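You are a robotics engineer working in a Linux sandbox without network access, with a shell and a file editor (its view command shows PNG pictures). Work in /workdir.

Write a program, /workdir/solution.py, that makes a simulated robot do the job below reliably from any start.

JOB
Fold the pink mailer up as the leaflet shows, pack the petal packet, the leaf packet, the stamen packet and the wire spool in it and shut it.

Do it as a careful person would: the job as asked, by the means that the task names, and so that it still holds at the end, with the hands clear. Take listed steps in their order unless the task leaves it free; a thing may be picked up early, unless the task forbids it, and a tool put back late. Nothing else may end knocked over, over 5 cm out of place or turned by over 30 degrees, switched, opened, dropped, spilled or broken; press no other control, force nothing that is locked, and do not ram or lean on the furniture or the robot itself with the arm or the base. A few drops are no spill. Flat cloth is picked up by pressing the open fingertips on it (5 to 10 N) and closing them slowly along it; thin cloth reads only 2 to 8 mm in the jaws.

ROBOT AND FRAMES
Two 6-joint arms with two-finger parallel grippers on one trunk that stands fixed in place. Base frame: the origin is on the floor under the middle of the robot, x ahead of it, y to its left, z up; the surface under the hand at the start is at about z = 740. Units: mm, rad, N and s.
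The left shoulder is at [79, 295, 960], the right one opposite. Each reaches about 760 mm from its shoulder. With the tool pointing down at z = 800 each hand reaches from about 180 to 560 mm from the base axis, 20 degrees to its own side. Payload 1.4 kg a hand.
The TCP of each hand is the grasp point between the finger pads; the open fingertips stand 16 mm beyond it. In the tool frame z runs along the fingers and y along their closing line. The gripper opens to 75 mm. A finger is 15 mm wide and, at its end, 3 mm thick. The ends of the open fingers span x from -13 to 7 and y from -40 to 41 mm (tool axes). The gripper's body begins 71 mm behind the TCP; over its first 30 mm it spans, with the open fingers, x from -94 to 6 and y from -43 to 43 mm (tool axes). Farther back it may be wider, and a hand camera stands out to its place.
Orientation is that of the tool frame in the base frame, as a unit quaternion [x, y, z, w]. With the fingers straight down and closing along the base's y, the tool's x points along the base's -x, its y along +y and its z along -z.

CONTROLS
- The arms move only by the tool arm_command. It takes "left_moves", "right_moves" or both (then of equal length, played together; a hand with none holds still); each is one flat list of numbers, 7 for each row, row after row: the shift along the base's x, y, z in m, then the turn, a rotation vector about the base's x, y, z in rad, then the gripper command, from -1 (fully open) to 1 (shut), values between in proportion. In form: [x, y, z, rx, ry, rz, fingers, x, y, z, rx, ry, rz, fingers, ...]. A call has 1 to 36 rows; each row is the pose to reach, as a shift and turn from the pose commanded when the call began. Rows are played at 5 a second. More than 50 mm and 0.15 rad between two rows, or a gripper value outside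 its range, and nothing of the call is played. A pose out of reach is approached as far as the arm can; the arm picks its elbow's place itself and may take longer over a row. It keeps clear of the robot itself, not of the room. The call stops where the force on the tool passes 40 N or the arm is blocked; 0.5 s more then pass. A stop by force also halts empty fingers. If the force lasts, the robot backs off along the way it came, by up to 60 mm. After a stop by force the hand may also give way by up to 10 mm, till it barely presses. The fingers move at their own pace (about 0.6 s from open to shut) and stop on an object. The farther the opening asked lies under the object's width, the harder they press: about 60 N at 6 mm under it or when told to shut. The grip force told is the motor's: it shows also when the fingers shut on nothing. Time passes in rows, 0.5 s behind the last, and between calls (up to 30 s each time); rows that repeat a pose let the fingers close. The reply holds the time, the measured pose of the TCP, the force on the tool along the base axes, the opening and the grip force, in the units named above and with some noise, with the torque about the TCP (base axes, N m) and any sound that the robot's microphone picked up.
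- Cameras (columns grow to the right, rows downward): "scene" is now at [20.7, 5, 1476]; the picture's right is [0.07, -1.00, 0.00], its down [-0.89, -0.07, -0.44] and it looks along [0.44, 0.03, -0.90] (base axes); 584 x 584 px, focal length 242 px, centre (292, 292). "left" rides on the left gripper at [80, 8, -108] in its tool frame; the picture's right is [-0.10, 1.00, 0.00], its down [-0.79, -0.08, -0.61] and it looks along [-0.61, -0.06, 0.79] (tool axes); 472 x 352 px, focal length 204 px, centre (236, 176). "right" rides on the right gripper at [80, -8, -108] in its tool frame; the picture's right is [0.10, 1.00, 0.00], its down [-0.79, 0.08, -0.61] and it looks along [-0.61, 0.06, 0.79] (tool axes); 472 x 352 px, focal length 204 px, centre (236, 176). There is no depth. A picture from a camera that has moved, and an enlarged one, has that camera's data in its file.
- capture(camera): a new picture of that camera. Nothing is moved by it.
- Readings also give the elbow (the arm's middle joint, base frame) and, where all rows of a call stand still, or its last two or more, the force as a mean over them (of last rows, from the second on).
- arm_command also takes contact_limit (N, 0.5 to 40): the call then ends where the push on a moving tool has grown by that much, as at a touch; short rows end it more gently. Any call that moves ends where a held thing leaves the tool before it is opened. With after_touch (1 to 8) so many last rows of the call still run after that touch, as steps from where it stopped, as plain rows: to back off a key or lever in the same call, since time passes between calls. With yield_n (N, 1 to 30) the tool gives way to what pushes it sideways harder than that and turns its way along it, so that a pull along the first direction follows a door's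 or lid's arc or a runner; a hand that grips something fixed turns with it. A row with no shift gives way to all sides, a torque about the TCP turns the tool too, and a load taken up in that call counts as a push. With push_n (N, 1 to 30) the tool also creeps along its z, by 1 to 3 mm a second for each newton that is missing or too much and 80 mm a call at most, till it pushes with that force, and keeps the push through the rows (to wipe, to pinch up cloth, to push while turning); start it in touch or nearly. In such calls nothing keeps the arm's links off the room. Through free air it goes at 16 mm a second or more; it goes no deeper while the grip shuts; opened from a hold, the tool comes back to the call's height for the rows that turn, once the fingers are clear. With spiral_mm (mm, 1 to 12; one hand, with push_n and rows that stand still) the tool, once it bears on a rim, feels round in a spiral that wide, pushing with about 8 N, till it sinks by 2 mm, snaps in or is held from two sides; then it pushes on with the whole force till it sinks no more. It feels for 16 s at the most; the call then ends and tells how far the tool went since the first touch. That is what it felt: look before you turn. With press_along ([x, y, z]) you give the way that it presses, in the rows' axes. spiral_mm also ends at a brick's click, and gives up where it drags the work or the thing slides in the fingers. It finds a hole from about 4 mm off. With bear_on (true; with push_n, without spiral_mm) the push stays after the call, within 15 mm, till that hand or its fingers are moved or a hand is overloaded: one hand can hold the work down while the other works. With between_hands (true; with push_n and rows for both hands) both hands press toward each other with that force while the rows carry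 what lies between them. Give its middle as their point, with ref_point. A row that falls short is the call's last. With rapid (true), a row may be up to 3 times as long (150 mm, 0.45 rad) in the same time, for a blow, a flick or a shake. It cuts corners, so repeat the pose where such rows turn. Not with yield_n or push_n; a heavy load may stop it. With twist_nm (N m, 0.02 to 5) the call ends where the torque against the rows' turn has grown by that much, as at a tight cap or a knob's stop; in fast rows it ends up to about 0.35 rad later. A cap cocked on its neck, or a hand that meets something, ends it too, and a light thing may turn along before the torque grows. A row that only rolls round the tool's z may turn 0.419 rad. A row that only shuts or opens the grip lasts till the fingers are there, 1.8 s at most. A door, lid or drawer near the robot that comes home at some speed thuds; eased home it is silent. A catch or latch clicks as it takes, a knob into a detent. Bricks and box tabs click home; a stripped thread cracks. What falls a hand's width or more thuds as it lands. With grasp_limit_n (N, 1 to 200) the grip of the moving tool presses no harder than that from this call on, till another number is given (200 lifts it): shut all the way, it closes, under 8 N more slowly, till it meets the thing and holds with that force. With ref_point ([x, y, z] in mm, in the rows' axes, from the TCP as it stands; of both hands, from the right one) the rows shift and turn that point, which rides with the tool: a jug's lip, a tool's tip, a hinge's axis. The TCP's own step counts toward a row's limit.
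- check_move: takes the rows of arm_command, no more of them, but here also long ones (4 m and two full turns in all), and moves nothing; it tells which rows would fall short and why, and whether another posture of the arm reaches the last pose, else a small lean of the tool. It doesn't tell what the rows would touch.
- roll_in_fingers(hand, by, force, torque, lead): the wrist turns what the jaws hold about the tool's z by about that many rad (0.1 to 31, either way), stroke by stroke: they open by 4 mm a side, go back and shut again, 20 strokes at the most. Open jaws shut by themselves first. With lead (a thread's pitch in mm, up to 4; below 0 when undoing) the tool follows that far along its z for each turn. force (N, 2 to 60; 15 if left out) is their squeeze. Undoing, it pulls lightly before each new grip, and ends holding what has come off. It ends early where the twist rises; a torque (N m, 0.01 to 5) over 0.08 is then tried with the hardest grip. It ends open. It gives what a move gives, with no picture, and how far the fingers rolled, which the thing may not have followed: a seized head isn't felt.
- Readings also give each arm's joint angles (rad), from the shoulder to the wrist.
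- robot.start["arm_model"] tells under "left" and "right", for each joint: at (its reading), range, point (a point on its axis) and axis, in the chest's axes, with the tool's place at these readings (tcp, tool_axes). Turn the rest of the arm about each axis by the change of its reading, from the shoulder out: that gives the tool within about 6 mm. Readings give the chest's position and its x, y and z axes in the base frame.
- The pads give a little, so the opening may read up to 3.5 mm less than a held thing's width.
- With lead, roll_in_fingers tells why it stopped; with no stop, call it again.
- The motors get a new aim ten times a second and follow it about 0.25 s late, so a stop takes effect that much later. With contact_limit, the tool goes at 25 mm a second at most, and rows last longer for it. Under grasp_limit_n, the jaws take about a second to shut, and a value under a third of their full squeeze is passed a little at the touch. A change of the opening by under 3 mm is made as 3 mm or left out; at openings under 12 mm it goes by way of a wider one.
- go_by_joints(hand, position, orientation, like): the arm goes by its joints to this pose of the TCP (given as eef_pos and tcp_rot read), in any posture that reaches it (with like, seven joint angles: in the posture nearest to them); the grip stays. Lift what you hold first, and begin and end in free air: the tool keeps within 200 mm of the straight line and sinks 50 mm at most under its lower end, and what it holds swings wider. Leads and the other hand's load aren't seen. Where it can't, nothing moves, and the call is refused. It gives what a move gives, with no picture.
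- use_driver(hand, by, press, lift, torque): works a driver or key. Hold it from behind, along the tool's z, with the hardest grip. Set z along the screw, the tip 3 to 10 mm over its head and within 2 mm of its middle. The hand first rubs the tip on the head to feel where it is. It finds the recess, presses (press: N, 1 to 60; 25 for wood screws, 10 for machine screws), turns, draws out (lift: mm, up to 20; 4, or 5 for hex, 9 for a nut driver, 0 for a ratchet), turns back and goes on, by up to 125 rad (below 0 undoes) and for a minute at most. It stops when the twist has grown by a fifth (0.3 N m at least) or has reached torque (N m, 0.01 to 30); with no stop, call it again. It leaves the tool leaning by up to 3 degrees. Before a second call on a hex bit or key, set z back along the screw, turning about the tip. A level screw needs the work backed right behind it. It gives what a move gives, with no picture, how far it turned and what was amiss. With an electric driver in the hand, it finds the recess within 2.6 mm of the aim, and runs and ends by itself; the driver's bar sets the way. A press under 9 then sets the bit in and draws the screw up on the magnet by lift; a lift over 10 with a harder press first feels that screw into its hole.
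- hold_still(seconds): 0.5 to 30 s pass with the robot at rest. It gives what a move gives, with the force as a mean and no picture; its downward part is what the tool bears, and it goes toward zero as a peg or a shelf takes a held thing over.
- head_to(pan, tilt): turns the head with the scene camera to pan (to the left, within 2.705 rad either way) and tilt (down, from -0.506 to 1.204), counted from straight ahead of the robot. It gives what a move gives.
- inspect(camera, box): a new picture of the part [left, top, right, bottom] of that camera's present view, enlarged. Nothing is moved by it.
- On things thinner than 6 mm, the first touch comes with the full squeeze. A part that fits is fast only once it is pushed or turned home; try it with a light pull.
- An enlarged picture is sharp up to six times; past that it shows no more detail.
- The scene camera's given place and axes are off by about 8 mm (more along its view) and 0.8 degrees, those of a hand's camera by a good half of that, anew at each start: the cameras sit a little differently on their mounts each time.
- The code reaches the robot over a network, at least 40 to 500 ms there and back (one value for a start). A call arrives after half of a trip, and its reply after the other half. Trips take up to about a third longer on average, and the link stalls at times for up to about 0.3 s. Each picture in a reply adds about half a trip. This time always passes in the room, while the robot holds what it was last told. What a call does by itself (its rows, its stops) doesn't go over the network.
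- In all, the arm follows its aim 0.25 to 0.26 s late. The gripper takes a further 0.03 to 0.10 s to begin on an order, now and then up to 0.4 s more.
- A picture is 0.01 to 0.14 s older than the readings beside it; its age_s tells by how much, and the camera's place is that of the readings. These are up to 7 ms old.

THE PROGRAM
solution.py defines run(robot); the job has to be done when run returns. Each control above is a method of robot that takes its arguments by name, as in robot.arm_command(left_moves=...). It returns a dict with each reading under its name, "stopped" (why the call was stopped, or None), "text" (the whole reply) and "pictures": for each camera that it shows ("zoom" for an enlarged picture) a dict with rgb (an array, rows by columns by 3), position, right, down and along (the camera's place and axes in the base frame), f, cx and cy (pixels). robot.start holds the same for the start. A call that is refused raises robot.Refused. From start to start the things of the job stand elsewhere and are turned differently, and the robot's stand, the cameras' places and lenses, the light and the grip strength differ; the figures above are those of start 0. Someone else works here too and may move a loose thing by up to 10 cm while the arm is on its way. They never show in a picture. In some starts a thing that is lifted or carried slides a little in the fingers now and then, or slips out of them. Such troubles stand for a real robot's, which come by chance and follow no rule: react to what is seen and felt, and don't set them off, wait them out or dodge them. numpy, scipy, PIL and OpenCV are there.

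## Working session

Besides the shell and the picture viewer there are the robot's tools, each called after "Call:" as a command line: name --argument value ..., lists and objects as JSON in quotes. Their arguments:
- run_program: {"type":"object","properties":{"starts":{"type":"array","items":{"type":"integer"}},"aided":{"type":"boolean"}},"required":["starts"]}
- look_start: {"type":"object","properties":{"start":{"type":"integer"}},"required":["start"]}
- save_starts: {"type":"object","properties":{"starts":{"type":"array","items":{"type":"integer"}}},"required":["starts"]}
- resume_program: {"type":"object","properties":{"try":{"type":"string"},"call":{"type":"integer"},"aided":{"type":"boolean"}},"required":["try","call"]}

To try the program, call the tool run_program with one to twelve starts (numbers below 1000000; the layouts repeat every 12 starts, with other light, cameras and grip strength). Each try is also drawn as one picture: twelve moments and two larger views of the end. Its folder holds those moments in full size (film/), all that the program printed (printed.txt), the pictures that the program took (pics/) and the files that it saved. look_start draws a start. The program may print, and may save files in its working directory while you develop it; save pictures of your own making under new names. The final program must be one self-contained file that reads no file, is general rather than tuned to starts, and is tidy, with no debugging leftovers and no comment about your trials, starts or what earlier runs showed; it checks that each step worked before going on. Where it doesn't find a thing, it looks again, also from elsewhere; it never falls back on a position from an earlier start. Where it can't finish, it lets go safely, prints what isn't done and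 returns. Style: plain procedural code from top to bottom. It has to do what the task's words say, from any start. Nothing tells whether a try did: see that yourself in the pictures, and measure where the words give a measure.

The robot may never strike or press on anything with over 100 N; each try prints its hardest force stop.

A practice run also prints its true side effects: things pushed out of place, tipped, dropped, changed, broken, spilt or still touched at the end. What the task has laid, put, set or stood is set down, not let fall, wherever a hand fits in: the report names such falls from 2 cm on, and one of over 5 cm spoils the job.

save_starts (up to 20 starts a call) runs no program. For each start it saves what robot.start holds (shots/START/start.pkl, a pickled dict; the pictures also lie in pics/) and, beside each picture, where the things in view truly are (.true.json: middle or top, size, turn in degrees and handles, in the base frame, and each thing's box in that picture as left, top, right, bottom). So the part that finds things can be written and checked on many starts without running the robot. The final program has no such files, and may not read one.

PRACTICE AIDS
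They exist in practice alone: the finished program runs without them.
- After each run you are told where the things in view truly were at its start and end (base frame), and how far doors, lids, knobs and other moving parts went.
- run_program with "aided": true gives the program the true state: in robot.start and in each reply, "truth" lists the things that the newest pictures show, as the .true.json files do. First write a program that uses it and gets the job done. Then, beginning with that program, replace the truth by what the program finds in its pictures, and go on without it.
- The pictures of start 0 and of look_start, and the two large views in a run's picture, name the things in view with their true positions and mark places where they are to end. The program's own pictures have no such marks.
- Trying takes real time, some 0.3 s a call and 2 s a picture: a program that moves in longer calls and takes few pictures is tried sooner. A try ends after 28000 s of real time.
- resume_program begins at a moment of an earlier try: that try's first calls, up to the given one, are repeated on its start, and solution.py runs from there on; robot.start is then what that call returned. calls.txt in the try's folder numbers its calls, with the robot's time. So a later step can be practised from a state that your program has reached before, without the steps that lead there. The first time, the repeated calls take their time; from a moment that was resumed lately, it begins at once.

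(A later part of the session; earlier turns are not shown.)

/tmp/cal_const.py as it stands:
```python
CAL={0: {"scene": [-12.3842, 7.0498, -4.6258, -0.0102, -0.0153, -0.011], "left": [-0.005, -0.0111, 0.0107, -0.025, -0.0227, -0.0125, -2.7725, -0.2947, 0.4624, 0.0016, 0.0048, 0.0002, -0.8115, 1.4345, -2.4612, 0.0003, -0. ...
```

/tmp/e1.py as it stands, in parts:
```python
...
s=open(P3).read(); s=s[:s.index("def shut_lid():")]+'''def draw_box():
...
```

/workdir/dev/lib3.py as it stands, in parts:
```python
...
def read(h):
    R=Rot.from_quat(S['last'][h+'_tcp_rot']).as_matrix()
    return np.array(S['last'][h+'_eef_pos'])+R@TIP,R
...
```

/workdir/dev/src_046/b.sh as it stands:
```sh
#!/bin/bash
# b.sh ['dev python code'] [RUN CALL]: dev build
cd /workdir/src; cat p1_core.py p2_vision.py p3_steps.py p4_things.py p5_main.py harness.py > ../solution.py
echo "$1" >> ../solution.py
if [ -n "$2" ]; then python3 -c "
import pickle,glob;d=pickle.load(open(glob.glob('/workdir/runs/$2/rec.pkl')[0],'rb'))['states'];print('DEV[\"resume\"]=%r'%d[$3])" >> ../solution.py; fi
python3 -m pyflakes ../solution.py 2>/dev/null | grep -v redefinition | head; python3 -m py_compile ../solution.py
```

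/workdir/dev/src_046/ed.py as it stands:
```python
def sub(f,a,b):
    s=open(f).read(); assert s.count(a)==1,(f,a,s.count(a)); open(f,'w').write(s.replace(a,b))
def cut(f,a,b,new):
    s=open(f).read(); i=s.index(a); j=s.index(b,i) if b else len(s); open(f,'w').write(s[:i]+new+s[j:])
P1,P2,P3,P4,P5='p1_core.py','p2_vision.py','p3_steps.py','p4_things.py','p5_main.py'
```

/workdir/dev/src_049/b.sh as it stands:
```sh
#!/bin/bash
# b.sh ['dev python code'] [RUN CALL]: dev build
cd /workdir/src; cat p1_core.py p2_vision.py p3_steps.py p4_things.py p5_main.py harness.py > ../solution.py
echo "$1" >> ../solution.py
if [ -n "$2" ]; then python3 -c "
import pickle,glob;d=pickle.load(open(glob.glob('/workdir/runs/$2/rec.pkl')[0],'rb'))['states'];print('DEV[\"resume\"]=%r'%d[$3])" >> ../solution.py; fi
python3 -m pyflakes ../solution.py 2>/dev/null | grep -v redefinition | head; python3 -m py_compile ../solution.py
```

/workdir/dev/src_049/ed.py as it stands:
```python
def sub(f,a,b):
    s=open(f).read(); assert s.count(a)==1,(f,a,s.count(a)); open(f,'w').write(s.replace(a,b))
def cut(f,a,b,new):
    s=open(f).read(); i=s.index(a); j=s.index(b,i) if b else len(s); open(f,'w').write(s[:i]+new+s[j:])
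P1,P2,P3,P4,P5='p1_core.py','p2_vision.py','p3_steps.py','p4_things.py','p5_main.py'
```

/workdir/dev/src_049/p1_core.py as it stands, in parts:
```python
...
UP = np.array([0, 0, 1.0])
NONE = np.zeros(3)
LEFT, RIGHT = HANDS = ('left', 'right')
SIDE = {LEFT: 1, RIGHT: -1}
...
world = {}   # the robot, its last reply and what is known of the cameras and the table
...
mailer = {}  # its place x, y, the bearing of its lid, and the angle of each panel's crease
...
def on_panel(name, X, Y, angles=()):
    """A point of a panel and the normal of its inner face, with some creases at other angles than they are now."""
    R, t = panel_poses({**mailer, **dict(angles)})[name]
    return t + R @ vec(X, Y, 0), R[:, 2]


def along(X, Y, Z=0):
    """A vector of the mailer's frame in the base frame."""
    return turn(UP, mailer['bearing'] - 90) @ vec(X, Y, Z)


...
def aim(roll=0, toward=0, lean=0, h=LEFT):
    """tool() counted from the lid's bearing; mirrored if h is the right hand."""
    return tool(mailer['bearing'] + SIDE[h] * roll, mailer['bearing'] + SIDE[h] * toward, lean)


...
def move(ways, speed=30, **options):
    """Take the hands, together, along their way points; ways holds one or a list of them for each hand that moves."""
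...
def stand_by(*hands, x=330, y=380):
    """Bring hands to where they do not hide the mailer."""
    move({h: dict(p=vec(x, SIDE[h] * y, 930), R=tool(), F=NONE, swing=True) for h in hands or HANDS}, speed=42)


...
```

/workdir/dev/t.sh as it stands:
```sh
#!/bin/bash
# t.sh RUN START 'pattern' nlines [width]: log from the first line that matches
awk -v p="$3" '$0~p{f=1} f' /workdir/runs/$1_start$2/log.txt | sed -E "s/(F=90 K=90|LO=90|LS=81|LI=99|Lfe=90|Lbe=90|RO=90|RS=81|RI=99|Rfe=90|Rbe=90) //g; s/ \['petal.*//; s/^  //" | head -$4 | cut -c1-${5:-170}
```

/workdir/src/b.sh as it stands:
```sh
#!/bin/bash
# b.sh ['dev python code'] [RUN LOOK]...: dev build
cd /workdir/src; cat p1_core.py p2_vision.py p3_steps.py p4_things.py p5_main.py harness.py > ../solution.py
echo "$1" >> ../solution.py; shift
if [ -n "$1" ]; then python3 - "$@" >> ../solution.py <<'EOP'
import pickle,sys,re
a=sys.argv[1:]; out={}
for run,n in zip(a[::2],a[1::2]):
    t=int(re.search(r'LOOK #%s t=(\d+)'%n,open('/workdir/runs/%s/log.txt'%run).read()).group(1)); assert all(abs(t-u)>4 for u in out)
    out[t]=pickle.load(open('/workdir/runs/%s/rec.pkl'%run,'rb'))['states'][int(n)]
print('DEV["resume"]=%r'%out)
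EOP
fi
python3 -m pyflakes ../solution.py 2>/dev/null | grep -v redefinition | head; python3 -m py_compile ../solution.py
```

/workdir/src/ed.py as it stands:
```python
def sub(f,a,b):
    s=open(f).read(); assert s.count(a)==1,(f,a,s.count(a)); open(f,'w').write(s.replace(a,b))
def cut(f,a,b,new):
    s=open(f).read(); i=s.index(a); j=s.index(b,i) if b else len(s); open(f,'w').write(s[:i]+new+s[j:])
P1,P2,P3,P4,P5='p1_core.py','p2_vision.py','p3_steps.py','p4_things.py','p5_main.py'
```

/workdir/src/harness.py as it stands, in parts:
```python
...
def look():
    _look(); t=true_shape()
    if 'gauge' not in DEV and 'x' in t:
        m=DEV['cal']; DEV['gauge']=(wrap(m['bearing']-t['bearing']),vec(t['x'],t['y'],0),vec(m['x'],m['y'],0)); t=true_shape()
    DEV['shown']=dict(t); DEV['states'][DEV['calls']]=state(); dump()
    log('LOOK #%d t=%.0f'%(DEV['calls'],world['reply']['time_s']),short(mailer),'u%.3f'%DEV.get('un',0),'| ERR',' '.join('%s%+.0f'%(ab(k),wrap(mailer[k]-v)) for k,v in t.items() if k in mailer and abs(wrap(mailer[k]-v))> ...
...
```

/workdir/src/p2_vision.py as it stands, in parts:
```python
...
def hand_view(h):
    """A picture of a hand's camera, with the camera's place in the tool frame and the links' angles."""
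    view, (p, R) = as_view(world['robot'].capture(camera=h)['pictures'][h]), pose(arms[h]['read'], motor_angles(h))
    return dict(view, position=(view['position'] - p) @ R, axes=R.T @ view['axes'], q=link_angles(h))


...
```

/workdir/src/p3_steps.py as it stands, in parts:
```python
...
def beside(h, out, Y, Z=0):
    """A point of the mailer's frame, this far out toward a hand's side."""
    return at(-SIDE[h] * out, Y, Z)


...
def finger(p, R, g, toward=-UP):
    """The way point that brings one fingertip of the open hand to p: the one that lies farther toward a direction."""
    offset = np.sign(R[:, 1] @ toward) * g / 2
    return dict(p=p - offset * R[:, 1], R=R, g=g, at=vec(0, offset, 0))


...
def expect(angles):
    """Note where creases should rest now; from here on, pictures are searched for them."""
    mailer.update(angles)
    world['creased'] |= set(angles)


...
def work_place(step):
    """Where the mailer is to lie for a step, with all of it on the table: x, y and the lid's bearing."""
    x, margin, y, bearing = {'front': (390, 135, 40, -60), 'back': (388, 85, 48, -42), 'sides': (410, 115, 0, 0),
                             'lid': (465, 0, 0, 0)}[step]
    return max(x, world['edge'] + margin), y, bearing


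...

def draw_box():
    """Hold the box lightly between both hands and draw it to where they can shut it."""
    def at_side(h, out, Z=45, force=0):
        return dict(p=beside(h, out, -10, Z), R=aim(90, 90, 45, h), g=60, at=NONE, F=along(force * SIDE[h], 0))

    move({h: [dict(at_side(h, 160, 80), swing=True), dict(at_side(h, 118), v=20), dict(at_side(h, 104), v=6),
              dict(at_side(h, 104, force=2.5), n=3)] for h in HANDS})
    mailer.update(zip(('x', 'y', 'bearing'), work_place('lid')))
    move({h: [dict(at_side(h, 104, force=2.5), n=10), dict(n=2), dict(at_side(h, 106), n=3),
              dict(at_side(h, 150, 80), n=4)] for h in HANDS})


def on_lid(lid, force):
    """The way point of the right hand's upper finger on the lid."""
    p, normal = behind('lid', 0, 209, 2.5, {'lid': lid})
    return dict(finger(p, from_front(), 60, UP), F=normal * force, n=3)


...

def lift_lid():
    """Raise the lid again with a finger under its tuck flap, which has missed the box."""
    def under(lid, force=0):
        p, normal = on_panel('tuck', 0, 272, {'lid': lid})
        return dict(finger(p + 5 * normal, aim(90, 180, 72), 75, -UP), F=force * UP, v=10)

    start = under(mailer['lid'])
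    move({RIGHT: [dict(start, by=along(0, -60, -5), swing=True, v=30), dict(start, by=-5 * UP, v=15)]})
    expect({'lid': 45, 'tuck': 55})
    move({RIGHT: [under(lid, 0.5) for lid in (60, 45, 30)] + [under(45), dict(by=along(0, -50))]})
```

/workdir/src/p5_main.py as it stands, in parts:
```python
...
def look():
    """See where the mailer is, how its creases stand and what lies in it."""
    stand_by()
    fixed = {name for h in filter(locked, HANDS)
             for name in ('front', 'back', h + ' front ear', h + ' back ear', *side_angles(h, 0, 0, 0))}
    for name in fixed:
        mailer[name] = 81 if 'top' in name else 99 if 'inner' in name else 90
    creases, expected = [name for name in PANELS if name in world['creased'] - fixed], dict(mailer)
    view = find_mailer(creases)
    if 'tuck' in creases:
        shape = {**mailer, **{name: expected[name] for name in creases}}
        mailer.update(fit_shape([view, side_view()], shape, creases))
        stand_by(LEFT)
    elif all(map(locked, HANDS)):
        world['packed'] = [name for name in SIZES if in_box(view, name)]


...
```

Call:
resume_program --try "049_start21" --call 384 --aided true

```text
start 21: the program ran to its end; ended at 1229 s after 57 calls; force stops 0; side effects: none; picture: runs/053_start21/film.png
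truly, at the start (base frame, mm): pink mailer middle [390.0, -11.0, 741.0], turned -133.0 degrees; petal packet middle [468.0, 311.0, 749.0], turned 5.0 degrees; pink mailer inside top [393.0, -13.0, 743.0], turned -133.0 degrees; leaf packet middle [357.0, 245.0, 748.0], turned 74.0 degrees; stamen packet middle [286.0, -356.0, 748.0], turned 32.0 degrees; wire spool middle [362.0, -353.0, 748.0], turned 48.0 degrees; pink mailer right back ear middle [372.0, -158.0, 741.0], turned to 0.0 degrees (shut 90.0, open 0.0); pink mailer right wall top middle [278.0, -132.0, 741.0], turned to 0.0 degrees (shut 90.0, open 0.0); pink mailer right outer wall middle [302.0, -106.0, 741.0], turned to -0.0 degrees (shut 90.0, open 0.0); pink mailer right inner wall middle [255.0, -157.0, 741.0], turned to 0.0 degrees (shut 90.0, open 0.0); pink mailer right lid wing middle [443.0, -210.0, 741.0], turned to 0.0 degrees (shut 90.0, open 0.0); pink mailer back wall middle [455.0, -71.0, 741.0], turned to -0.0 degrees (shut 90.0, open 0.0); pink mailer front wall middle [325.0, 49.0, 741.0], turned to 0.0 degrees (shut 90.0, open 0.0); pink mailer left front ear middle [407.0, 136.0, 741.0], turned to -0.0 degrees (shut 90.0, open 0.0); pink mailer right front ear middle [245.0, -40.0, 741.0], turned to -0.0 degrees (shut 90.0, open 0.0); pink mailer lid middle [518.0, -129.0, 741.0], turned to -0.0 degrees (shut 90.0, open 0.0)
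truly, at the end (base frame, mm): pink mailer middle [549.0, 15.0, 741.0], turned -89.0 degrees; petal packet middle [556.0, 70.0, 752.0], turned -6.0 degrees; pink mailer inside top [553.0, 15.0, 743.0], turned -89.0 degrees; leaf packet middle [553.0, 18.0, 751.0], turned -1.0 degrees; stamen packet middle [570.0, -25.0, 751.0], turned 0.0 degrees; wire spool middle [524.0, -30.0, 751.0], turned 78.0 degrees; pink mailer left lid wing middle [549.0, 103.0, 832.0], turned to 87.6 degrees (shut 90.0, open 0.0); pink mailer left wall top middle [547.0, 110.0, 805.0], turned to 81.9 degrees (shut 90.0, open 0.0); pink mailer right lid wing middle [552.0, -73.0, 832.0], turned to 87.6 degrees (shut 90.0, open 0.0); pink mailer right wall top middle [551.0, -80.0, 805.0], turned to 80.4 degrees (shut 90.0, open 0.0); pink mailer left outer wall middle [546.0, 114.0, 773.0], turned to 89.6 degrees (shut 90.0, open 0.0); pink mailer right outer wall middle [551.0, -83.0, 773.0], turned to 89.6 degrees (shut 90.0, open 0.0); pink mailer left inner wall middle [547.0, 106.0, 774.0], turned to 97.4 degrees (shut 90.0, open 0.0); pink mailer right inner wall middle [550.0, -76.0, 775.0], turned to 98.8 degrees (shut 90.0, open 0.0); pink mailer tuck flap middle [506.0, 14.0, 882.0], turned to 64.3 degrees (shut 90.0, open 0.0); pink mailer front wall middle [492.0, 14.0, 773.0], turned to 89.9 degrees (shut 90.0, open 0.0)
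truly, parts that move: pink mailer right back ear turns from 90 (shut) to 0 (open) degrees: 0 at the start, 0 to 0 on the way, 0 at the end; pink mailer right wall top turns from 90 (shut) to 0 (open) degrees: 0 at the start, 0 to 80.4 on the way, 80.4 at the end; pink mailer right outer wall turns from 90 (shut) to 0 (open) degrees: -0 at the start, -0 to 89.8 on the way, 89.6 at the end; pink mailer right inner wall turns from 90 (shut) to 0 (open) degrees: 0 at the start, 0 to 98.8 on the way, 98.8 at the end; pink mailer right lid wing turns from 90 (shut) to 0 (open) degrees: 0 at the start, 0 to 87.8 on the way, 87.6 at the end; pink mailer back wall turns from 90 (shut) to 0 (open) degrees: -0 at the start, -0 to 91.2 on the way, 91.2 at the end; pink mailer front wall turns from 90 (shut) to 0 (open) degrees: 0 at the start, 0 to 89.9 on the way, 89.9 at the end; pink mailer left front ear turns from 90 (shut) to 0 (open) degrees: -0 at the start, -0 to 89.5 on the way, 89.5 at the end
Not done
```

```bash
cd /workdir; dev/t.sh 053 21 'resume' 60 190
```

```text
resume 1007 1006.9
#6 side_view:3 l(-215,-57,204) e(-0,-1,-1) g74 f6 | LW=88 RW=88 LS=82 RS=80 LI=97 tuck=64 F=90 lid=41 K=91 x=534 y=2
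LOOK #8 t=1024 lid=44 tuck=62 LW=87 RW=90 x=534 u0.000 | ERR  pein(-55,8,12,-6) lein(-3,5,11,-2) stin(40,22,11,-0) wiin(43,-25,11,78)
STEP draw_box
#9 draw_box:5 l(-104,-13,42) e(-0,-3,-3) g60 f5 r(103,-11,45) e(-1,-1,0) g60 f3 | 
#10 draw_box:8 l(-151,-9,80) e(-1,1,-0) g60 f2 r(151,-9,77) e(1,1,-3) g60 f2 | 
#13 side_view:3 l(-215,-55,204) e(-0,-0,-1) g74 f5 | 
LOOK #15 t=1054 lid=44 tuck=61 LW=87 RW=90 x=534 u0.000 | ERR  pein(-54,9,12,-7) lein(-2,5,11,-2) stin(41,21,11,-1) wiin(44,-26,11,77)
STEP draw_box
#16 draw_box:5 l(-104,-13,40) e(0,-3,-5) g60 f8 r(102,-12,43) e(-2,-2,-2) g60 f6 | 
#17 draw_box:8 l(-151,-8,80) e(-1,2,-0) g60 f3 r(151,-8,77) e(1,2,-3) g60 f3 | 
#20 side_view:3 l(-216,-56,206) e(-1,-1,1) g74 f7 | 
LOOK #22 t=1082 lid=44 tuck=60 LW=88 RW=90 x=534 u0.000 | ERR  pein(-54,8,12,-7) lein(-2,5,11,-2) stin(41,21,11,-1) wiin(44,-26,11,77)
STEP draw_box
#23 draw_box:5 l(-104,-10,44) e(0,-0,-1) g61 f7 r(103,-11,43) e(-1,-1,-2) g60 f6 | 
#24 draw_box:8 l(-149,-8,79) e(1,2,-1) g61 f2 r(153,-10,77) e(3,0,-3) g60 f2 | 
#27 side_view:3 l(-216,-54,205) e(-1,-1,-0) g75 f4 | 
LOOK #29 t=1112 lid=42 tuck=62 LW=88 RW=90 x=534 u0.000 | ERR  pein(-55,8,12,-7) lein(-3,5,11,-2) stin(41,21,11,-1) wiin(44,-26,11,77)
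STEP draw_box
#30 draw_box:5 l(-103,-12,43) e(1,-2,-2) g60 f6 r(104,-10,45) e(-0,-0,-0) g60 f6 | 
#31 draw_box:8 l(-152,-10,79) e(-2,0,-1) g60 f3 r(151,-9,77) e(1,1,-3) g60 f3 | 
#34 side_view:3 l(-215,-54,204) e(-0,-0,-1) g75 f6 | 
LOOK #36 t=1141 lid=42 tuck=62 LW=87 RW=90 x=533 u0.000 | ERR  pein(-55,8,12,-6) lein(-2,5,11,-2) stin(41,21,11,-1) wiin(45,-26,11,78)
STEP draw_box
#37 draw_box:5 l(-104,-14,40) e(-0,-4,-5) g60 f7 r(103,-9,48) e(-1,1,3) g60 f5 | 
#38 draw_box:8 l(-151,-7,78) e(-1,3,-2) g60 f2 r(153,-8,77) e(3,2,-3) g60 f2 | 
#41 side_view:3 l(-215,-54,204) e(0,-1,-1) g75 f6 | 
LOOK #43 t=1170 lid=42 tuck=62 LW=86 RW=90 x=533 u0.000 | ERR y-2 pein(-55,8,12,-6) lein(-3,4,11,-2) stin(40,21,11,-0) wiin(45,-26,11,78)
STEP draw_box
#44 draw_box:5 l(-104,-11,44) e(0,-1,-1) g60 f7 r(103,-11,46) e(-1,-1,1) g60 f6 | 
#45 draw_box:8 l(-151,-7,78) e(-1,3,-2) g60 f2 r(152,-10,76) e(2,0,-4) g60 f2 | 
#48 side_view:3 l(-216,-50,205) e(-1,1,-0) g75 f6 | 
LOOK #50 t=1200 lid=42 tuck=61 LW=87 RW=90 x=534 b=1 u0.000 | ERR  pein(-55,10,12,-7) lein(-3,5,11,-3) stin(40,21,11,-1) wiin(44,-26,11,77)
STEP draw_box
#51 draw_box:5 l(-104,-12,43) e(0,-2,-2) g60 f5 r(103,-11,46) e(-1,-1,1) g60 f2 | 
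#52 draw_box:8 l(-150,-7,80) e(0,3,0) g60 f2 r(150,-9,77) e(0,1,-3) g60 f2 | 
#55 side_view:3 l(-217,-50,205) e(-1,-1,0) g75 f7 | 
LOOK #57 t=1229 lid=41 tuck=64 LW=86 RW=90 x=533 b=1 u0.000 | ERR  pein(-55,8,12,-7) lein(-3,4,11,-2) stin(40,20,11,-1) wiin(45,-26,11,77)
END t=1229 LW=88 RW=88 LS=82 RS=80 LI=97 tuck=64 F=90 lid=39 K=91 x=534 y=2 b=1 pein(-55,8,12,-7) lein(-3,4,11,-2) stin(40,20,11,-1) wiin(45,-26,11,77)
```

View /workdir/runs/053_start21/film.png

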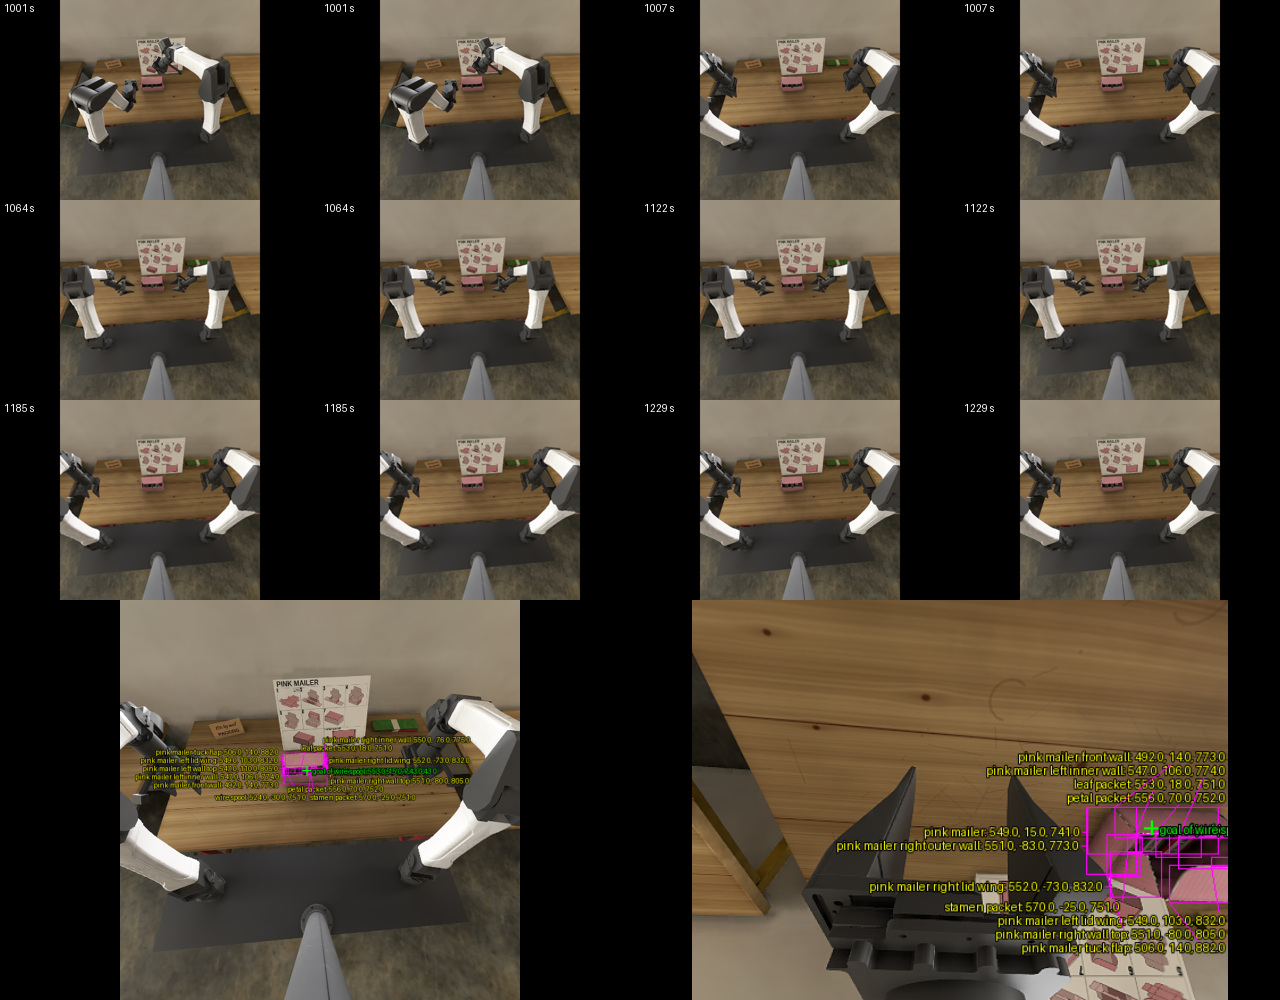

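```bash
cd /workdir; ls runs/053_start21/film runs/053_start21/pics | tr '\n' ' '; sed -n '/def hand_parts/,/def cloud/p' dev/geo.py
```

```text
runs/053_start21/film: 00_1001s.png 01_1001s.png 02_1007s.png 03_1007s.png 04_1064s.png 05_1064s.png 06_1122s.png 07_1122s.png 08_1185s.png 09_1185s.png 10_1229s.png 11_1229s.png  runs/053_start21/pics: 443_scene.json 443_scene.png 447_zoom.json 447_zoom.png 449_left.json 449_left.png 454_zoom.json 454_zoom.png 456_left.json 456_left.png 462_zoom.json 462_zoom.png 464_left.json 464_left.png 469_zoom.json 469_zoom.png 471_left.json 471_left.png 477_zoom.json 477_zoom.png 479_left.json 479_left.png 484_zoom.json 484_zoom.png 486_left.json 486_left.png 492_zoom.json 492_zoom.png 494_left.json 494_left.png 499_zoom.json 499_zoom.png 501_left.json 501_left.png def hand_parts(g,h='left'):
    U=[0,20,28,40,60,75]; XL=[-5,-22,-29,-40,-65,-94]; T=np.interp(U,[0,28,75],[3,7,22]); parts=[]; w=56-g/6
    for s in(1,-1):
        for i in range(5):
            parts.append(('fing' if i else 'tip',[(x,s*(g/2+t),-U[j]) for j in(i,i+1) for x,t in((6,0),(6,T[j]),(XL[j],T[j]*.8),(XL[j],0))]))
    parts.append(('body',[(x,y,-u) for u in(78,105) for x,y in((10,-w),(10,w),(-94,w),(-94,-w))]))
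    parts.append(('wrist',[(x,y,-u) for u in(105,250) for x,y in((-14,-28),(-14,28),(-85,28),(-85,-28))]))
    c=8 if h=='left' else -8
    parts.append(('cam',[(x,c+y,-u) for u in(108,142) for x,y in((98,-13),(98,13),(64,13),(64,-13))]))
    parts.append(('rod',[(x,c*.5+y,-u) for u in(119,129) for x,y in((64,-5),(64,5),(-14,5),(-14,-5))]))
    return [(n,np.array(p,float)) for n,p in parts]
def cloud(c,step=5):
```

```bash
cd /workdir; cat > dev/x7.py <<'EOF'
def hook():
    def at_side(h, out, Z=45, force=0, drag=0):
        return dict(p=beside(h, out, -10, Z), R=aim(90, 90, 45, h), g=60, at=NONE, F=along(force * SIDE[h], -drag))
    def on_top(h, out, Z, force=0, drag=0):
        return dict(p=beside(h, out, 0, Z), R=aim(90, 90, 33, h), g=56, at=NONE, F=along(0, -drag, -force))
    look()
    move({h: [dict(at_side(h, 160, 80), swing=True), dict(at_side(h, 118), v=20), dict(at_side(h, 104), v=6), dict(at_side(h, 104, force=6), n=3)] for h in HANDS})
    hand_view(LEFT)
    mailer['x']-=35
    move({h: [dict(at_side(h, 104, force=6, drag=.5), n=6), dict(n=2)] for h in HANDS})
    hand_view(LEFT)
    move({h: [dict(at_side(h, 106), n=3), dict(at_side(h, 150, 80), n=4)] for h in HANDS})
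    look()
    move({h: [dict(on_top(h, 150, 90), swing=True), dict(on_top(h, 105, 76), v=20), dict(on_top(h, 95, 74), n=3), dict(on_top(h,95,68),n=2), dict(on_top(h, 95, 68, 4), n=3)] for h in HANDS})
    mailer['x']=465
    move({h: [dict(on_top(h, 95, 68, 4, 2), n=8), dict(n=2)] for h in HANDS})
    move({h: [dict(on_top(h, 95, 72), n=3), dict(on_top(h, 150, 90), n=4)] for h in HANDS})
    look()
DEV['hook']=hook
DEV['stop']=lambda s:s[0] is draw_box
EOF
src/b.sh "$(cat dev/x7.py)" 049_start21 385
```

```text
(no output)
```

Call:
resume_program --try "049_start21" --call 384 --aided true

```text
start 21: the program ran to its end; ended at 1147 s after 44 calls; force stops 0; side effects: none; picture: runs/054_start21/film.png
truly, at the start (base frame, mm): pink mailer middle [390.0, -11.0, 741.0], turned -133.0 degrees; petal packet middle [468.0, 311.0, 749.0], turned 5.0 degrees; pink mailer inside top [393.0, -13.0, 743.0], turned -133.0 degrees; leaf packet middle [357.0, 245.0, 748.0], turned 74.0 degrees; stamen packet middle [286.0, -356.0, 748.0], turned 32.0 degrees; wire spool middle [362.0, -353.0, 748.0], turned 48.0 degrees; pink mailer right back ear middle [372.0, -158.0, 741.0], turned to 0.0 degrees (shut 90.0, open 0.0); pink mailer right wall top middle [278.0, -132.0, 741.0], turned to 0.0 degrees (shut 90.0, open 0.0); pink mailer right outer wall middle [302.0, -106.0, 741.0], turned to -0.0 degrees (shut 90.0, open 0.0); pink mailer right inner wall middle [255.0, -157.0, 741.0], turned to 0.0 degrees (shut 90.0, open 0.0); pink mailer right lid wing middle [443.0, -210.0, 741.0], turned to 0.0 degrees (shut 90.0, open 0.0); pink mailer back wall middle [455.0, -71.0, 741.0], turned to -0.0 degrees (shut 90.0, open 0.0); pink mailer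 front wall middle [325.0, 49.0, 741.0], turned to 0.0 degrees (shut 90.0, open 0.0); pink mailer left front ear middle [407.0, 136.0, 741.0], turned to -0.0 degrees (shut 90.0, open 0.0); pink mailer right front ear middle [245.0, -40.0, 741.0], turned to -0.0 degrees (shut 90.0, open 0.0); pink mailer lid middle [518.0, -129.0, 741.0], turned to -0.0 degrees (shut 90.0, open 0.0)
truly, at the end (base frame, mm): pink mailer middle [486.0, 13.0, 741.0], turned -90.0 degrees; pink mailer right wall top middle [486.0, -82.0, 805.0], turned to 80.5 degrees (shut 90.0, open 0.0); pink mailer right front ear middle [454.0, -82.0, 772.0], turned to 89.5 degrees (shut 90.0, open 0.0); pink mailer left wall top middle [486.0, 108.0, 805.0], turned to 82.0 degrees (shut 90.0, open 0.0); pink mailer left front ear middle [454.0, 108.0, 772.0], turned to 89.5 degrees (shut 90.0, open 0.0); pink mailer right outer wall middle [486.0, -86.0, 773.0], turned to 89.6 degrees (shut 90.0, open 0.0); pink mailer right inner wall middle [486.0, -79.0, 775.0], turned to 98.7 degrees (shut 90.0, open 0.0); pink mailer left outer wall middle [486.0, 111.0, 773.0], turned to 89.6 degrees (shut 90.0, open 0.0); pink mailer right lid wing middle [487.0, -75.0, 779.0], turned to 89.0 degrees (shut 90.0, open 0.0); pink mailer left inner wall middle [486.0, 104.0, 774.0], turned to 97.2 degrees (shut 90.0, open 0.0); pink mailer left lid wing middle [487.0, 100.0, 779.0], turned to 89.0 degrees (shut 90.0, open 0.0); pink mailer front wall middle [429.0, 13.0, 773.0], turned to 89.2 degrees (shut 90.0, open 0.0); pink mailer tuck flap middle [432.0, 13.0, 772.0], turned to 88.3 degrees (shut 90.0, open 0.0); pink mailer lid middle [486.0, 13.0, 802.0], turned to 91.3 degrees (shut 90.0, open 0.0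)
truly, parts that move: pink mailer right back ear turns from 90 (shut) to 0 (open) degrees: 0 at the start, 0 to 0 on the way, 0 at the end; pink mailer right wall top turns from 90 (shut) to 0 (open) degrees: 0 at the start, 0 to 80.5 on the way, 80.5 at the end; pink mailer right outer wall turns from 90 (shut) to 0 (open) degrees: -0 at the start, -0 to 90.4 on the way, 89.6 at the end; pink mailer right inner wall turns from 90 (shut) to 0 (open) degrees: 0 at the start, 0 to 98.8 on the way, 98.7 at the end; pink mailer right lid wing turns from 90 (shut) to 0 (open) degrees: 0 at the start, 0 to 89 on the way, 89 at the end; pink mailer back wall turns from 90 (shut) to 0 (open) degrees: -0 at the start, -0 to 91.2 on the way, 91.1 at the end; pink mailer front wall turns from 90 (shut) to 0 (open) degrees: 0 at the start, 0 to 89.9 on the way, 89.2 at the end; pink mailer left front ear turns from 90 (shut) to 0 (open) degrees: -0 at the start, -0 to 89.5 on the way, 89.5 at the end
The mailer is folded, packed and shut.
```

```bash
cd /workdir; dev/t.sh 054 21 'resume' 60 190 | grep -v side_view | sed 's/pein.*//'
```

```text
resume 1007 1006.9
LOOK #8 t=1024 lid=44 tuck=63 LW=88 RW=90 x=533 y=1 b=-1 u0.000 | ERR  
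#9 hook:6 l(-104,-14,42) e(0,-4,-3) g60 f8 r(103,-12,42) e(-1,-2,-3) g60 f7 | 
#11 hook:9 l(-103,-14,40) e(1,-4,-5) g60 f8 r(103,-15,38) e(-1,-5,-7) g60 f8 | 
#13 hook:11 l(-151,-9,77) e(-1,1,-3) g60 f3 r(151,-8,76) e(1,2,-4) g60 f3 | 
LOOK #18 t=1054 lid=43 tuck=62 LW=88 RW=90 x=534 u0.000 | ERR  
#19 hook:13 l(-95,-1,66) e(-0,-1,-2) g56 f7 r(95,-0,68) e(0,-0,0) g56 f8 | 
#20 hook:15 l(-100,-1,63) e(-5,-1,-5) g56 f6 r(100,1,64) e(5,1,-4) g56 f7 | x=473
#21 hook:16 l(-151,2,86) e(-1,2,-4) g56 f2 r(153,2,88) e(3,2,-2) g56 f2 | 
LOOK #26 t=1083 lid=42 tuck=64 LW=88 RW=90 x=472 u0.000 | ERR  
LOOK #31 t=1099 lid=42 tuck=64 LW=88 RW=90 x=472 u0.000 | ERR  
STEP tuck_in
#32 tuck_in:10 l(-97,12,70) e(1,0,2) g47 f23 r(1,-41,162) e(1,0,-1) g36 f1 | 
#33 tuck_in:15 r(1,-21,127) e(1,4,5) g36 f7 | tuck=116
#34 tuck_in:16 r(1,-30,96) e(1,8,12) g34 f6 | lid=60
#35 tuck_in:19 r(1,-50,58) e(1,2,0) g60 f4 | tuck=99 lid=80
#36 tuck_in:20 l(-126,11,106) e(2,-1,-2) g48 f2 | 
#37 press_home:1 r(1,-53,41) e(1,-0,-0) g60 f10 | tuck=88 lid=91
#38 wait | 
#39 press_home:3 r(29,-73,126) e(-1,1,-0) g60 f4 | 
LOOK #44 t=1147 lid=92 tuck=86 LW=75 RW=90 x=470 y=-1 u0.000 | ERR LW-14 
END t=1147 LW=89 RW=89 LS=82 RS=80 LI=97 tuck=88 F=89 lid=91 K=91 x=471 
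```

```bash
cd /workdir/src; python3 - <<'EOF'
from ed import *
cut(P3,"def draw_box():","def on_lid(lid, force):",'''def draw_box():
    """Press lightly on both side walls and draw the box to where the hands can shut it."""
    def on_wall(h, out, Z, F=NONE):
        return dict(p=beside(h, out, 0, Z), R=aim(90, 90, 33, h), g=56, at=NONE, F=F)

    move({h: [dict(on_wall(h, 150, 90), swing=True), dict(on_wall(h, 105, 76), v=20), dict(on_wall(h, 94, 74), n=3),
              dict(by=-6 * UP, n=2), dict(F=-4 * UP, n=3)] for h in HANDS})
    mailer.update(zip(('x', 'y', 'bearing'), work_place('lid')))
    move({h: [dict(F=along(0.5 * SIDE[h], -2.2, -4), n=1), dict(p=beside(h, 94, 0, 68), R=aim(90, 90, 33, h), n=10),
              dict(n=2), dict(on_wall(h, 95, 72), n=3), dict(on_wall(h, 150, 90), n=4)] for h in HANDS})


''')
sub(P5,'''        stand_by(LEFT)
    elif''','''        stand_by(LEFT)
        if mailer['lid'] > 30 and min(mailer[h + ' wing'] for h in HANDS) > 78:
            world['creased'] -= {h + ' wing' for h in HANDS}
    elif''')
EOF
cd ..; src/b.sh "" 049_start16 416 049_start23 364 049_start21 394
```

```text
(no output)
```

Call:
resume_program --try "049_start21" --call 393 --aided true

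```text
start 21: the program ran to its end; ended at 1384 s after 85 calls; force stops 0; side effects: none; picture: runs/055_start21/film.png
truly, at the start (base frame, mm): pink mailer middle [390.0, -11.0, 741.0], turned -133.0 degrees; petal packet middle [468.0, 311.0, 749.0], turned 5.0 degrees; pink mailer inside top [393.0, -13.0, 743.0], turned -133.0 degrees; leaf packet middle [357.0, 245.0, 748.0], turned 74.0 degrees; stamen packet middle [286.0, -356.0, 748.0], turned 32.0 degrees; wire spool middle [362.0, -353.0, 748.0], turned 48.0 degrees; pink mailer right back ear middle [372.0, -158.0, 741.0], turned to 0.0 degrees (shut 90.0, open 0.0); pink mailer right wall top middle [278.0, -132.0, 741.0], turned to 0.0 degrees (shut 90.0, open 0.0); pink mailer right outer wall middle [302.0, -106.0, 741.0], turned to -0.0 degrees (shut 90.0, open 0.0); pink mailer right inner wall middle [255.0, -157.0, 741.0], turned to 0.0 degrees (shut 90.0, open 0.0); pink mailer right lid wing middle [443.0, -210.0, 741.0], turned to 0.0 degrees (shut 90.0, open 0.0); pink mailer back wall middle [455.0, -71.0, 741.0], turned to -0.0 degrees (shut 90.0, open 0.0); pink mailer front wall middle [325.0, 49.0, 741.0], turned to 0.0 degrees (shut 90.0, open 0.0); pink mailer left front ear middle [407.0, 136.0, 741.0], turned to -0.0 degrees (shut 90.0, open 0.0); pink mailer right front ear middle [245.0, -40.0, 741.0], turned to -0.0 degrees (shut 90.0, open 0.0); pink mailer lid middle [518.0, -129.0, 741.0], turned to -0.0 degrees (shut 90.0, open 0.0)
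truly, at the end (base frame, mm): pink mailer middle [497.0, 17.0, 741.0], turned -91.0 degrees; petal packet middle [503.0, 72.0, 752.0], turned -7.0 degrees; pink mailer inside top [501.0, 17.0, 743.0], turned -91.0 degrees; leaf packet middle [500.0, 19.0, 751.0], turned -3.0 degrees; pink mailer right wall top middle [496.0, -79.0, 805.0], turned to 80.5 degrees (shut 90.0, open 0.0); pink mailer left wall top middle [499.0, 112.0, 805.0], turned to 82.0 degrees (shut 90.0, open 0.0); pink mailer left lid wing middle [495.0, 104.0, 806.0], turned to 88.5 degrees (shut 90.0, open 0.0); pink mailer right lid wing middle [491.0, -71.0, 806.0], turned to 88.5 degrees (shut 90.0, open 0.0); pink mailer right outer wall middle [496.0, -82.0, 773.0], turned to 89.6 degrees (shut 90.0, open 0.0); pink mailer left outer wall middle [499.0, 115.0, 773.0], turned to 89.6 degrees (shut 90.0, open 0.0); pink mailer right inner wall middle [496.0, -75.0, 775.0], turned to 98.8 degrees (shut 90.0, open 0.0); pink mailer left inner wall middle [499.0, 108.0, 774.0], turned to 97.3 degrees (shut 90.0, open 0.0); pink mailer tuck flap middle [432.0, 18.0, 831.0], turned to 64.5 degrees (shut 90.0, open 0.0); pink mailer front wall middle [441.0, 18.0, 773.0], turned to 90.5 degrees (shut 90.0, open 0.0); pink mailer lid middle [503.0, 17.0, 827.0], turned to 64.8 degrees (shut 90.0, open 0.0)
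truly, parts that move: pink mailer right back ear turns from 90 (shut) to 0 (open) degrees: 0 at the start, 0 to 0 on the way, 0 at the end; pink mailer right wall top turns from 90 (shut) to 0 (open) degrees: 0 at the start, 0 to 80.5 on the way, 80.5 at the end; pink mailer right outer wall turns from 90 (shut) to 0 (open) degrees: -0 at the start, -0 to 90.4 on the way, 89.6 at the end; pink mailer right inner wall turns from 90 (shut) to 0 (open) degrees: 0 at the start, 0 to 98.8 on the way, 98.8 at the end; pink mailer right lid wing turns from 90 (shut) to 0 (open) degrees: 0 at the start, 0 to 88.9 on the way, 88.5 at the end; pink mailer back wall turns from 90 (shut) to 0 (open) degrees: -0 at the start, -0 to 91.2 on the way, 90.9 at the end; pink mailer front wall turns from 90 (shut) to 0 (open) degrees: 0 at the start, 0 to 91.2 on the way, 90.5 at the end; pink mailer left front ear turns from 90 (shut) to 0 (open) degrees: -0 at the start, -0 to -0 on the way, -0 at the end
Not done
```

```bash
cd /workdir; dev/t.sh 055 21 'resume' 60 190 | grep -v side_view | sed 's/pein.*//'
```

```text
resume 1041 1041.2
LOOK #8 t=1059 lid=68 tuck=58 LW=90 RW=88 x=548 y=-4 b=7 u0.000 | ERR  
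STEP draw_box
#9 draw_box:5 l(-96,-1,66) e(-2,-1,-2) g56 f8 r(94,2,69) e(0,2,1) g56 f6 STRETCH0.3 | 
#10 draw_box:8 l(-152,2,87) e(-2,2,-3) g56 f3 r(151,2,85) e(1,2,-5) g56 f2 STRETCH0.3 | x=464 y=-0 b=-1
LOOK #15 t=1088 lid=68 tuck=56 LW=90 RW=88 x=464 y=-1 b=-1 u0.000 | ERR  
STEP lift_lid
#16 lift_lid:7 r(1,-67,109) e(1,-1,1) g75 f4 | tuck=65 x=468
#17 lift_lid:9 r(0,-100,164) e(0,1,-2) g75 f4 | 
LOOK #22 t=1118 lid=68 tuck=65 LW=90 RW=88 x=468 y=-1 b=-2 u0.000 | ERR  
STEP lift_lid
#23 lift_lid:7 r(0,-63,106) e(0,-1,2) g75 f5 | x=479
#24 lift_lid:9 r(-0,-100,164) e(-0,1,-2) g75 f4 | 
LOOK #29 t=1148 lid=67 tuck=66 LW=90 RW=88 x=478 y=-1 b=-3 u0.000 | ERR  
STEP lift_lid
#30 lift_lid:7 r(0,-61,108) e(0,-1,2) g75 f4 | tuck=66 x=487
#31 lift_lid:9 r(-1,-99,163) e(-1,1,-2) g75 f5 | tuck=64
LOOK #36 t=1178 lid=68 tuck=64 LW=90 RW=88 x=487 y=-1 b=-4 u0.000 | ERR  
STEP draw_box
#37 draw_box:5 l(-94,-1,66) e(-0,-1,-2) g56 f6 r(95,-0,67) e(1,-0,-1) g56 f6 | 
#38 draw_box:8 l(-154,2,85) e(-4,2,-5) g56 f3 r(152,2,88) e(2,2,-2) g56 f2 | x=474 y=2 b=-1
LOOK #43 t=1206 lid=68 tuck=64 LW=90 RW=88 x=475 b=-1 u0.000 | ERR  
STEP lift_lid
#44 lift_lid:7 r(0,-63,108) e(0,-1,2) g75 f6 | tuck=68 x=482
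#45 lift_lid:9 r(-2,-100,164) e(-2,0,-2) g75 f5 | tuck=64
LOOK #50 t=1237 lid=66 tuck=66 LW=90 RW=88 x=480 b=-2 u0.000 | ERR  
STEP lift_lid
#51 lift_lid:7 r(0,-61,109) e(0,-0,3) g75 f5 | tuck=67 x=490
#52 lift_lid:9 r(-1,-101,162) e(-1,-0,-4) g75 f5 | tuck=64
LOOK #57 t=1267 lid=67 tuck=66 LW=90 RW=88 x=489 b=-2 u0.000 | ERR  
STEP draw_box
#58 draw_box:5 l(-94,-1,66) e(-0,-1,-2) g56 f5 r(95,-0,68) e(1,-0,0) g56 f8 | 
#59 draw_box:8 l(-153,1,87) e(-3,1,-3) g56 f2 r(153,2,87) e(3,2,-3) g56 f2 | x=476 y=3 b=0
LOOK #64 t=1296 lid=67 tuck=62 LW=90 RW=88 x=476 y=2 u0.000 | ERR  
STEP lift_lid
#65 lift_lid:7 r(0,-63,109) e(0,-1,2) g75 f5 | x=486
#66 lift_lid:9 r(1,-100,163) e(1,0,-3) g75 f4 | 
LOOK #71 t=1326 lid=66 tuck=64 LW=90 RW=88 x=486 y=2 b=-1 u0.000 | ERR  
STEP draw_box
#72 draw_box:5 l(-96,-1,66) e(-2,-1,-2) g56 f6 r(95,0,68) e(1,0,-0) g56 f6 | 
#73 draw_box:8 l(-153,1,88) e(-3,1,-2) g56 f2 r(152,2,88) e(2,2,-2) g56 f3 | x=475
LOOK #78 t=1354 lid=66 tuck=64 LW=90 RW=88 x=474 y=2 u0.000 | ERR  
STEP lift_lid
#79 lift_lid:7 r(-0,-63,111) e(-0,-1,3) g75 f4 | tuck=67 x=482
#80 lift_lid:9 r(-1,-100,162) e(-1,0,-3) g75 f5 | tuck=64
LOOK #85 t=1384 lid=66 tuck=66 LW=90 RW=88 x=482 y=2 b=-2 u0.000 | ERR  
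END t=1384 LS=82 LW=88 RS=80 RW=88 LI=97 tuck=64 F=90 lid=65 K=91 x=482 y=4 b=-1 
```

```bash
cd /workdir/src; python3 - <<'EOF'
from ed import *
s=open(P3).read(); s=s[:s.index("def lift_lid():")]+'''def lift_lid():
    """Raise the lid again with a finger under its tuck flap, which has missed the box."""
    def under(lid, gap=0):
        edge = on_panel('tuck', 0, 286.6, {'lid': lid})[0]
        return dict(finger(edge + along(0, 18, -7 - gap), aim(90, 180, 72), 75), v=10)

    lid = mailer['lid']
    move({RIGHT: [dict(under(lid, 18), by=along(0, -60), swing=True, v=30), under(lid, 18)]})
    move({RIGHT: [dict(under(angle), F=0.6 * UP) for angle in (lid, 55, 42, 30)]})
    move({RIGHT: [under(42), dict(under(55), F=NONE), dict(by=along(0, -60))]})
    expect({'lid': 48})


'''
open(P3,'w').write(s)
EOF
cd ..; src/b.sh "" 049_start16 416 049_start23 364 049_start21 394
```

```text
(no output)
```

Call:
resume_program --try "049_start21" --call 393 --aided true

```text
start 21: the program ran to its end; ended at 1831 s after 204 calls; force stops 0; side effects: none; picture: runs/056_start21/film.png
truly, at the start (base frame, mm): pink mailer middle [390.0, -11.0, 741.0], turned -133.0 degrees; petal packet middle [468.0, 311.0, 749.0], turned 5.0 degrees; pink mailer inside top [393.0, -13.0, 743.0], turned -133.0 degrees; leaf packet middle [357.0, 245.0, 748.0], turned 74.0 degrees; stamen packet middle [286.0, -356.0, 748.0], turned 32.0 degrees; wire spool middle [362.0, -353.0, 748.0], turned 48.0 degrees; pink mailer right back ear middle [372.0, -158.0, 741.0], turned to 0.0 degrees (shut 90.0, open 0.0); pink mailer right wall top middle [278.0, -132.0, 741.0], turned to 0.0 degrees (shut 90.0, open 0.0); pink mailer right outer wall middle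 [302.0, -106.0, 741.0], turned to -0.0 degrees (shut 90.0, open 0.0); pink mailer right inner wall middle [255.0, -157.0, 741.0], turned to 0.0 degrees (shut 90.0, open 0.0); pink mailer right lid wing middle [443.0, -210.0, 741.0], turned to 0.0 degrees (shut 90.0, open 0.0); pink mailer back wall middle [455.0, -71.0, 741.0], turned to -0.0 degrees (shut 90.0, open 0.0); pink mailer front wall middle [325.0, 49.0, 741.0], turned to 0.0 degrees (shut 90.0, open 0.0); pink mailer left front ear middle [407.0, 136.0, 741.0], turned to -0.0 degrees (shut 90.0, open 0.0); pink mailer right front ear middle [245.0, -40.0, 741.0], turned to -0.0 degrees (shut 90.0, open 0.0); pink mailer lid middle [518.0, -129.0, 741.0], turned to -0.0 degrees (shut 90.0, open 0.0)
truly, at the end (base frame, mm): pink mailer middle [495.0, 6.0, 741.0], turned -81.0 degrees; pink mailer inside top [499.0, 6.0, 743.0], turned -81.0 degrees; leaf packet middle [499.0, 6.0, 751.0], turned 6.0 degrees; pink mailer right wall top middle [510.0, -88.0, 805.0], turned to 80.8 degrees (shut 90.0, open 0.0); pink mailer left wall top middle [480.0, 100.0, 805.0], turned to 82.4 degrees (shut 90.0, open 0.0); pink mailer right lid wing middle [504.0, -82.0, 804.0], turned to 88.5 degrees (shut 90.0, open 0.0); pink mailer left lid wing middle [476.0, 91.0, 804.0], turned to 88.5 degrees (shut 90.0, open 0.0); pink mailer right outer wall middle [511.0, -92.0, 773.0], turned to 89.6 degrees (shut 90.0, open 0.0); pink mailer left outer wall middle [479.0, 103.0, 773.0], turned to 89.6 degrees (shut 90.0, open 0.0); pink mailer right inner wall middle [510.0, -85.0, 775.0], turned to 98.5 degrees (shut 90.0, open 0.0); pink mailer left inner wall middle [481.0, 96.0, 774.0], turned to 96.9 degrees (shut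 90.0, open 0.0); pink mailer tuck flap middle [427.0, -5.0, 829.0], turned to 58.6 degrees (shut 90.0, open 0.0); pink mailer front wall middle [440.0, -3.0, 773.0], turned to 91.1 degrees (shut 90.0, open 0.0); pink mailer lid middle [499.0, 6.0, 825.0], turned to 66.8 degrees (shut 90.0, open 0.0)
truly, parts that move: pink mailer right back ear turns from 90 (shut) to 0 (open) degrees: 0 at the start, 0 to 0 on the way, 0 at the end; pink mailer right wall top turns from 90 (shut) to 0 (open) degrees: 0 at the start, 0 to 80.8 on the way, 80.8 at the end; pink mailer right outer wall turns from 90 (shut) to 0 (open) degrees: -0 at the start, -0 to 90.3 on the way, 89.6 at the end; pink mailer right inner wall turns from 90 (shut) to 0 (open) degrees: 0 at the start, 0 to 98.8 on the way, 98.5 at the end; pink mailer right lid wing turns from 90 (shut) to 0 (open) degrees: 0 at the start, 0 to 88.9 on the way, 88.5 at the end; pink mailer back wall turns from 90 (shut) to 0 (open) degrees: -0 at the start, -0 to 91.2 on the way, 91.2 at the end; pink mailer front wall turns from 90 (shut) to 0 (open) degrees: 0 at the start, 0 to 91.3 on the way, 91.1 at the end; pink mailer left front ear turns from 90 (shut) to 0 (open) degrees: -0 at the start, -0 to -0 on the way, -0 at the end
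Not done
```

```bash
cd /workdir; dev/t.sh 056 21 'resume' 40 190 | grep -v side_view | sed 's/pein.*//'
```

```text
resume 1041 1041.2
LOOK #8 t=1059 lid=68 tuck=58 LW=90 RW=88 x=549 y=-4 b=7 u0.000 | ERR 
STEP draw_box
#9 draw_box:5 l(-95,-2,66) e(-1,-2,-2) g56 f8 r(94,3,70) e(-0,3,2) g56 f6 STRETCH0.3 | 
#10 draw_box:8 l(-153,1,87) e(-3,1,-3) g56 f3 r(151,3,86) e(1,3,-4) g56 f2 STRETCH0.3 | x=463 y=-1 b=0
LOOK #15 t=1088 lid=68 tuck=58 LW=90 RW=88 x=463 y=-2 u0.000 | ERR 
STEP lift_lid
#16 lift_lid:7 r(-0,-62,86) e(-0,1,1) g75 f4 | 
#17 lift_lid:8 r(1,-26,189) e(1,0,-2) g75 f4 | tuck=45 lid=44 x=460 tilt=11
#18 lift_lid:9 r(0,-118,131) e(0,-1,-4) g75 f3 | tuck=52 tilt=0
LOOK #23 t=1121 lid=46 tuck=52 LW=90 RW=88 x=460 u0.000 | ERR  
STEP tuck_in
#24 tuck_in:10 l(-99,11,69) e(-1,-1,1) g48 f22 r(0,-47,160) e(0,-1,-2) g36 f2 | 
#25 tuck_in:15 r(8,-23,119) e(8,2,-3) g36 f8 | tuck=102 lid=50 x=468 y=-4 b=5
#26 tuck_in:16 r(8,-34,85) e(8,3,1) g33 f5 | tuck=90 lid=71 x=470
#27 tuck_in:19 r(8,-54,52) e(8,-2,-5) g61 f6 | tuck=63 lid=84
#28 tuck_in:20 l(-129,11,104) e(-1,-1,-4) g48 f3 | 
#29 press_home:1 r(6,-52,49) e(6,1,7) g61 f14 | tuck=61
#30 wait | 
#31 press_home:3 r(31,-73,127) e(1,0,0) g60 f3 | lid=66
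LOOK #36 t=1168 lid=68 tuck=59 LW=90 RW=88 x=471 y=-5 b=6 u0.000 | ERR  
STEP draw_box
#37 draw_box:5 l(-96,-1,65) e(-2,-1,-3) g56 f7 r(94,-1,68) e(0,-1,0) g56 f7 | 
#38 draw_box:8 l(-151,1,87) e(-1,1,-3) g56 f2 r(152,0,87) e(2,0,-3) g56 f2 | x=464 b=3
LOOK #43 t=1197 lid=68 tuck=60 LW=90 RW=88 x=464 y=-5 b=2 u0.000 | ERR  
STEP lift_lid
#44 lift_lid:7 r(0,-60,83) e(0,1,1) g75 f3 | 
#45 lift_lid:8 r(2,-27,184) e(2,-1,-4) g75 f3 | tuck=45 lid=48 x=462 tilt=13
#46 lift_lid:9 r(0,-115,129) e(0,0,-3) g75 f5 | tuck=52 tilt=0
LOOK #51 t=1231 lid=50 tuck=50 LW=90 RW=88 x=462 y=-5 b=3 u0.000 | ERR  
STEP tuck_in
#52 tuck_in:10 l(-100,12,67) e(-2,-0,-1) g48 f21 r(2,-51,152) e(2,-0,-3) g36 f2 | 
#53 tuck_in:15 r(7,-18,123) e(7,7,1) g36 f6 | tuck=77 lid=53 x=489 b=8
#54 tuck_in:16 r(7,-31,87) e(7,6,2) g33 f3 | tuck=70 lid=70 x=492
```

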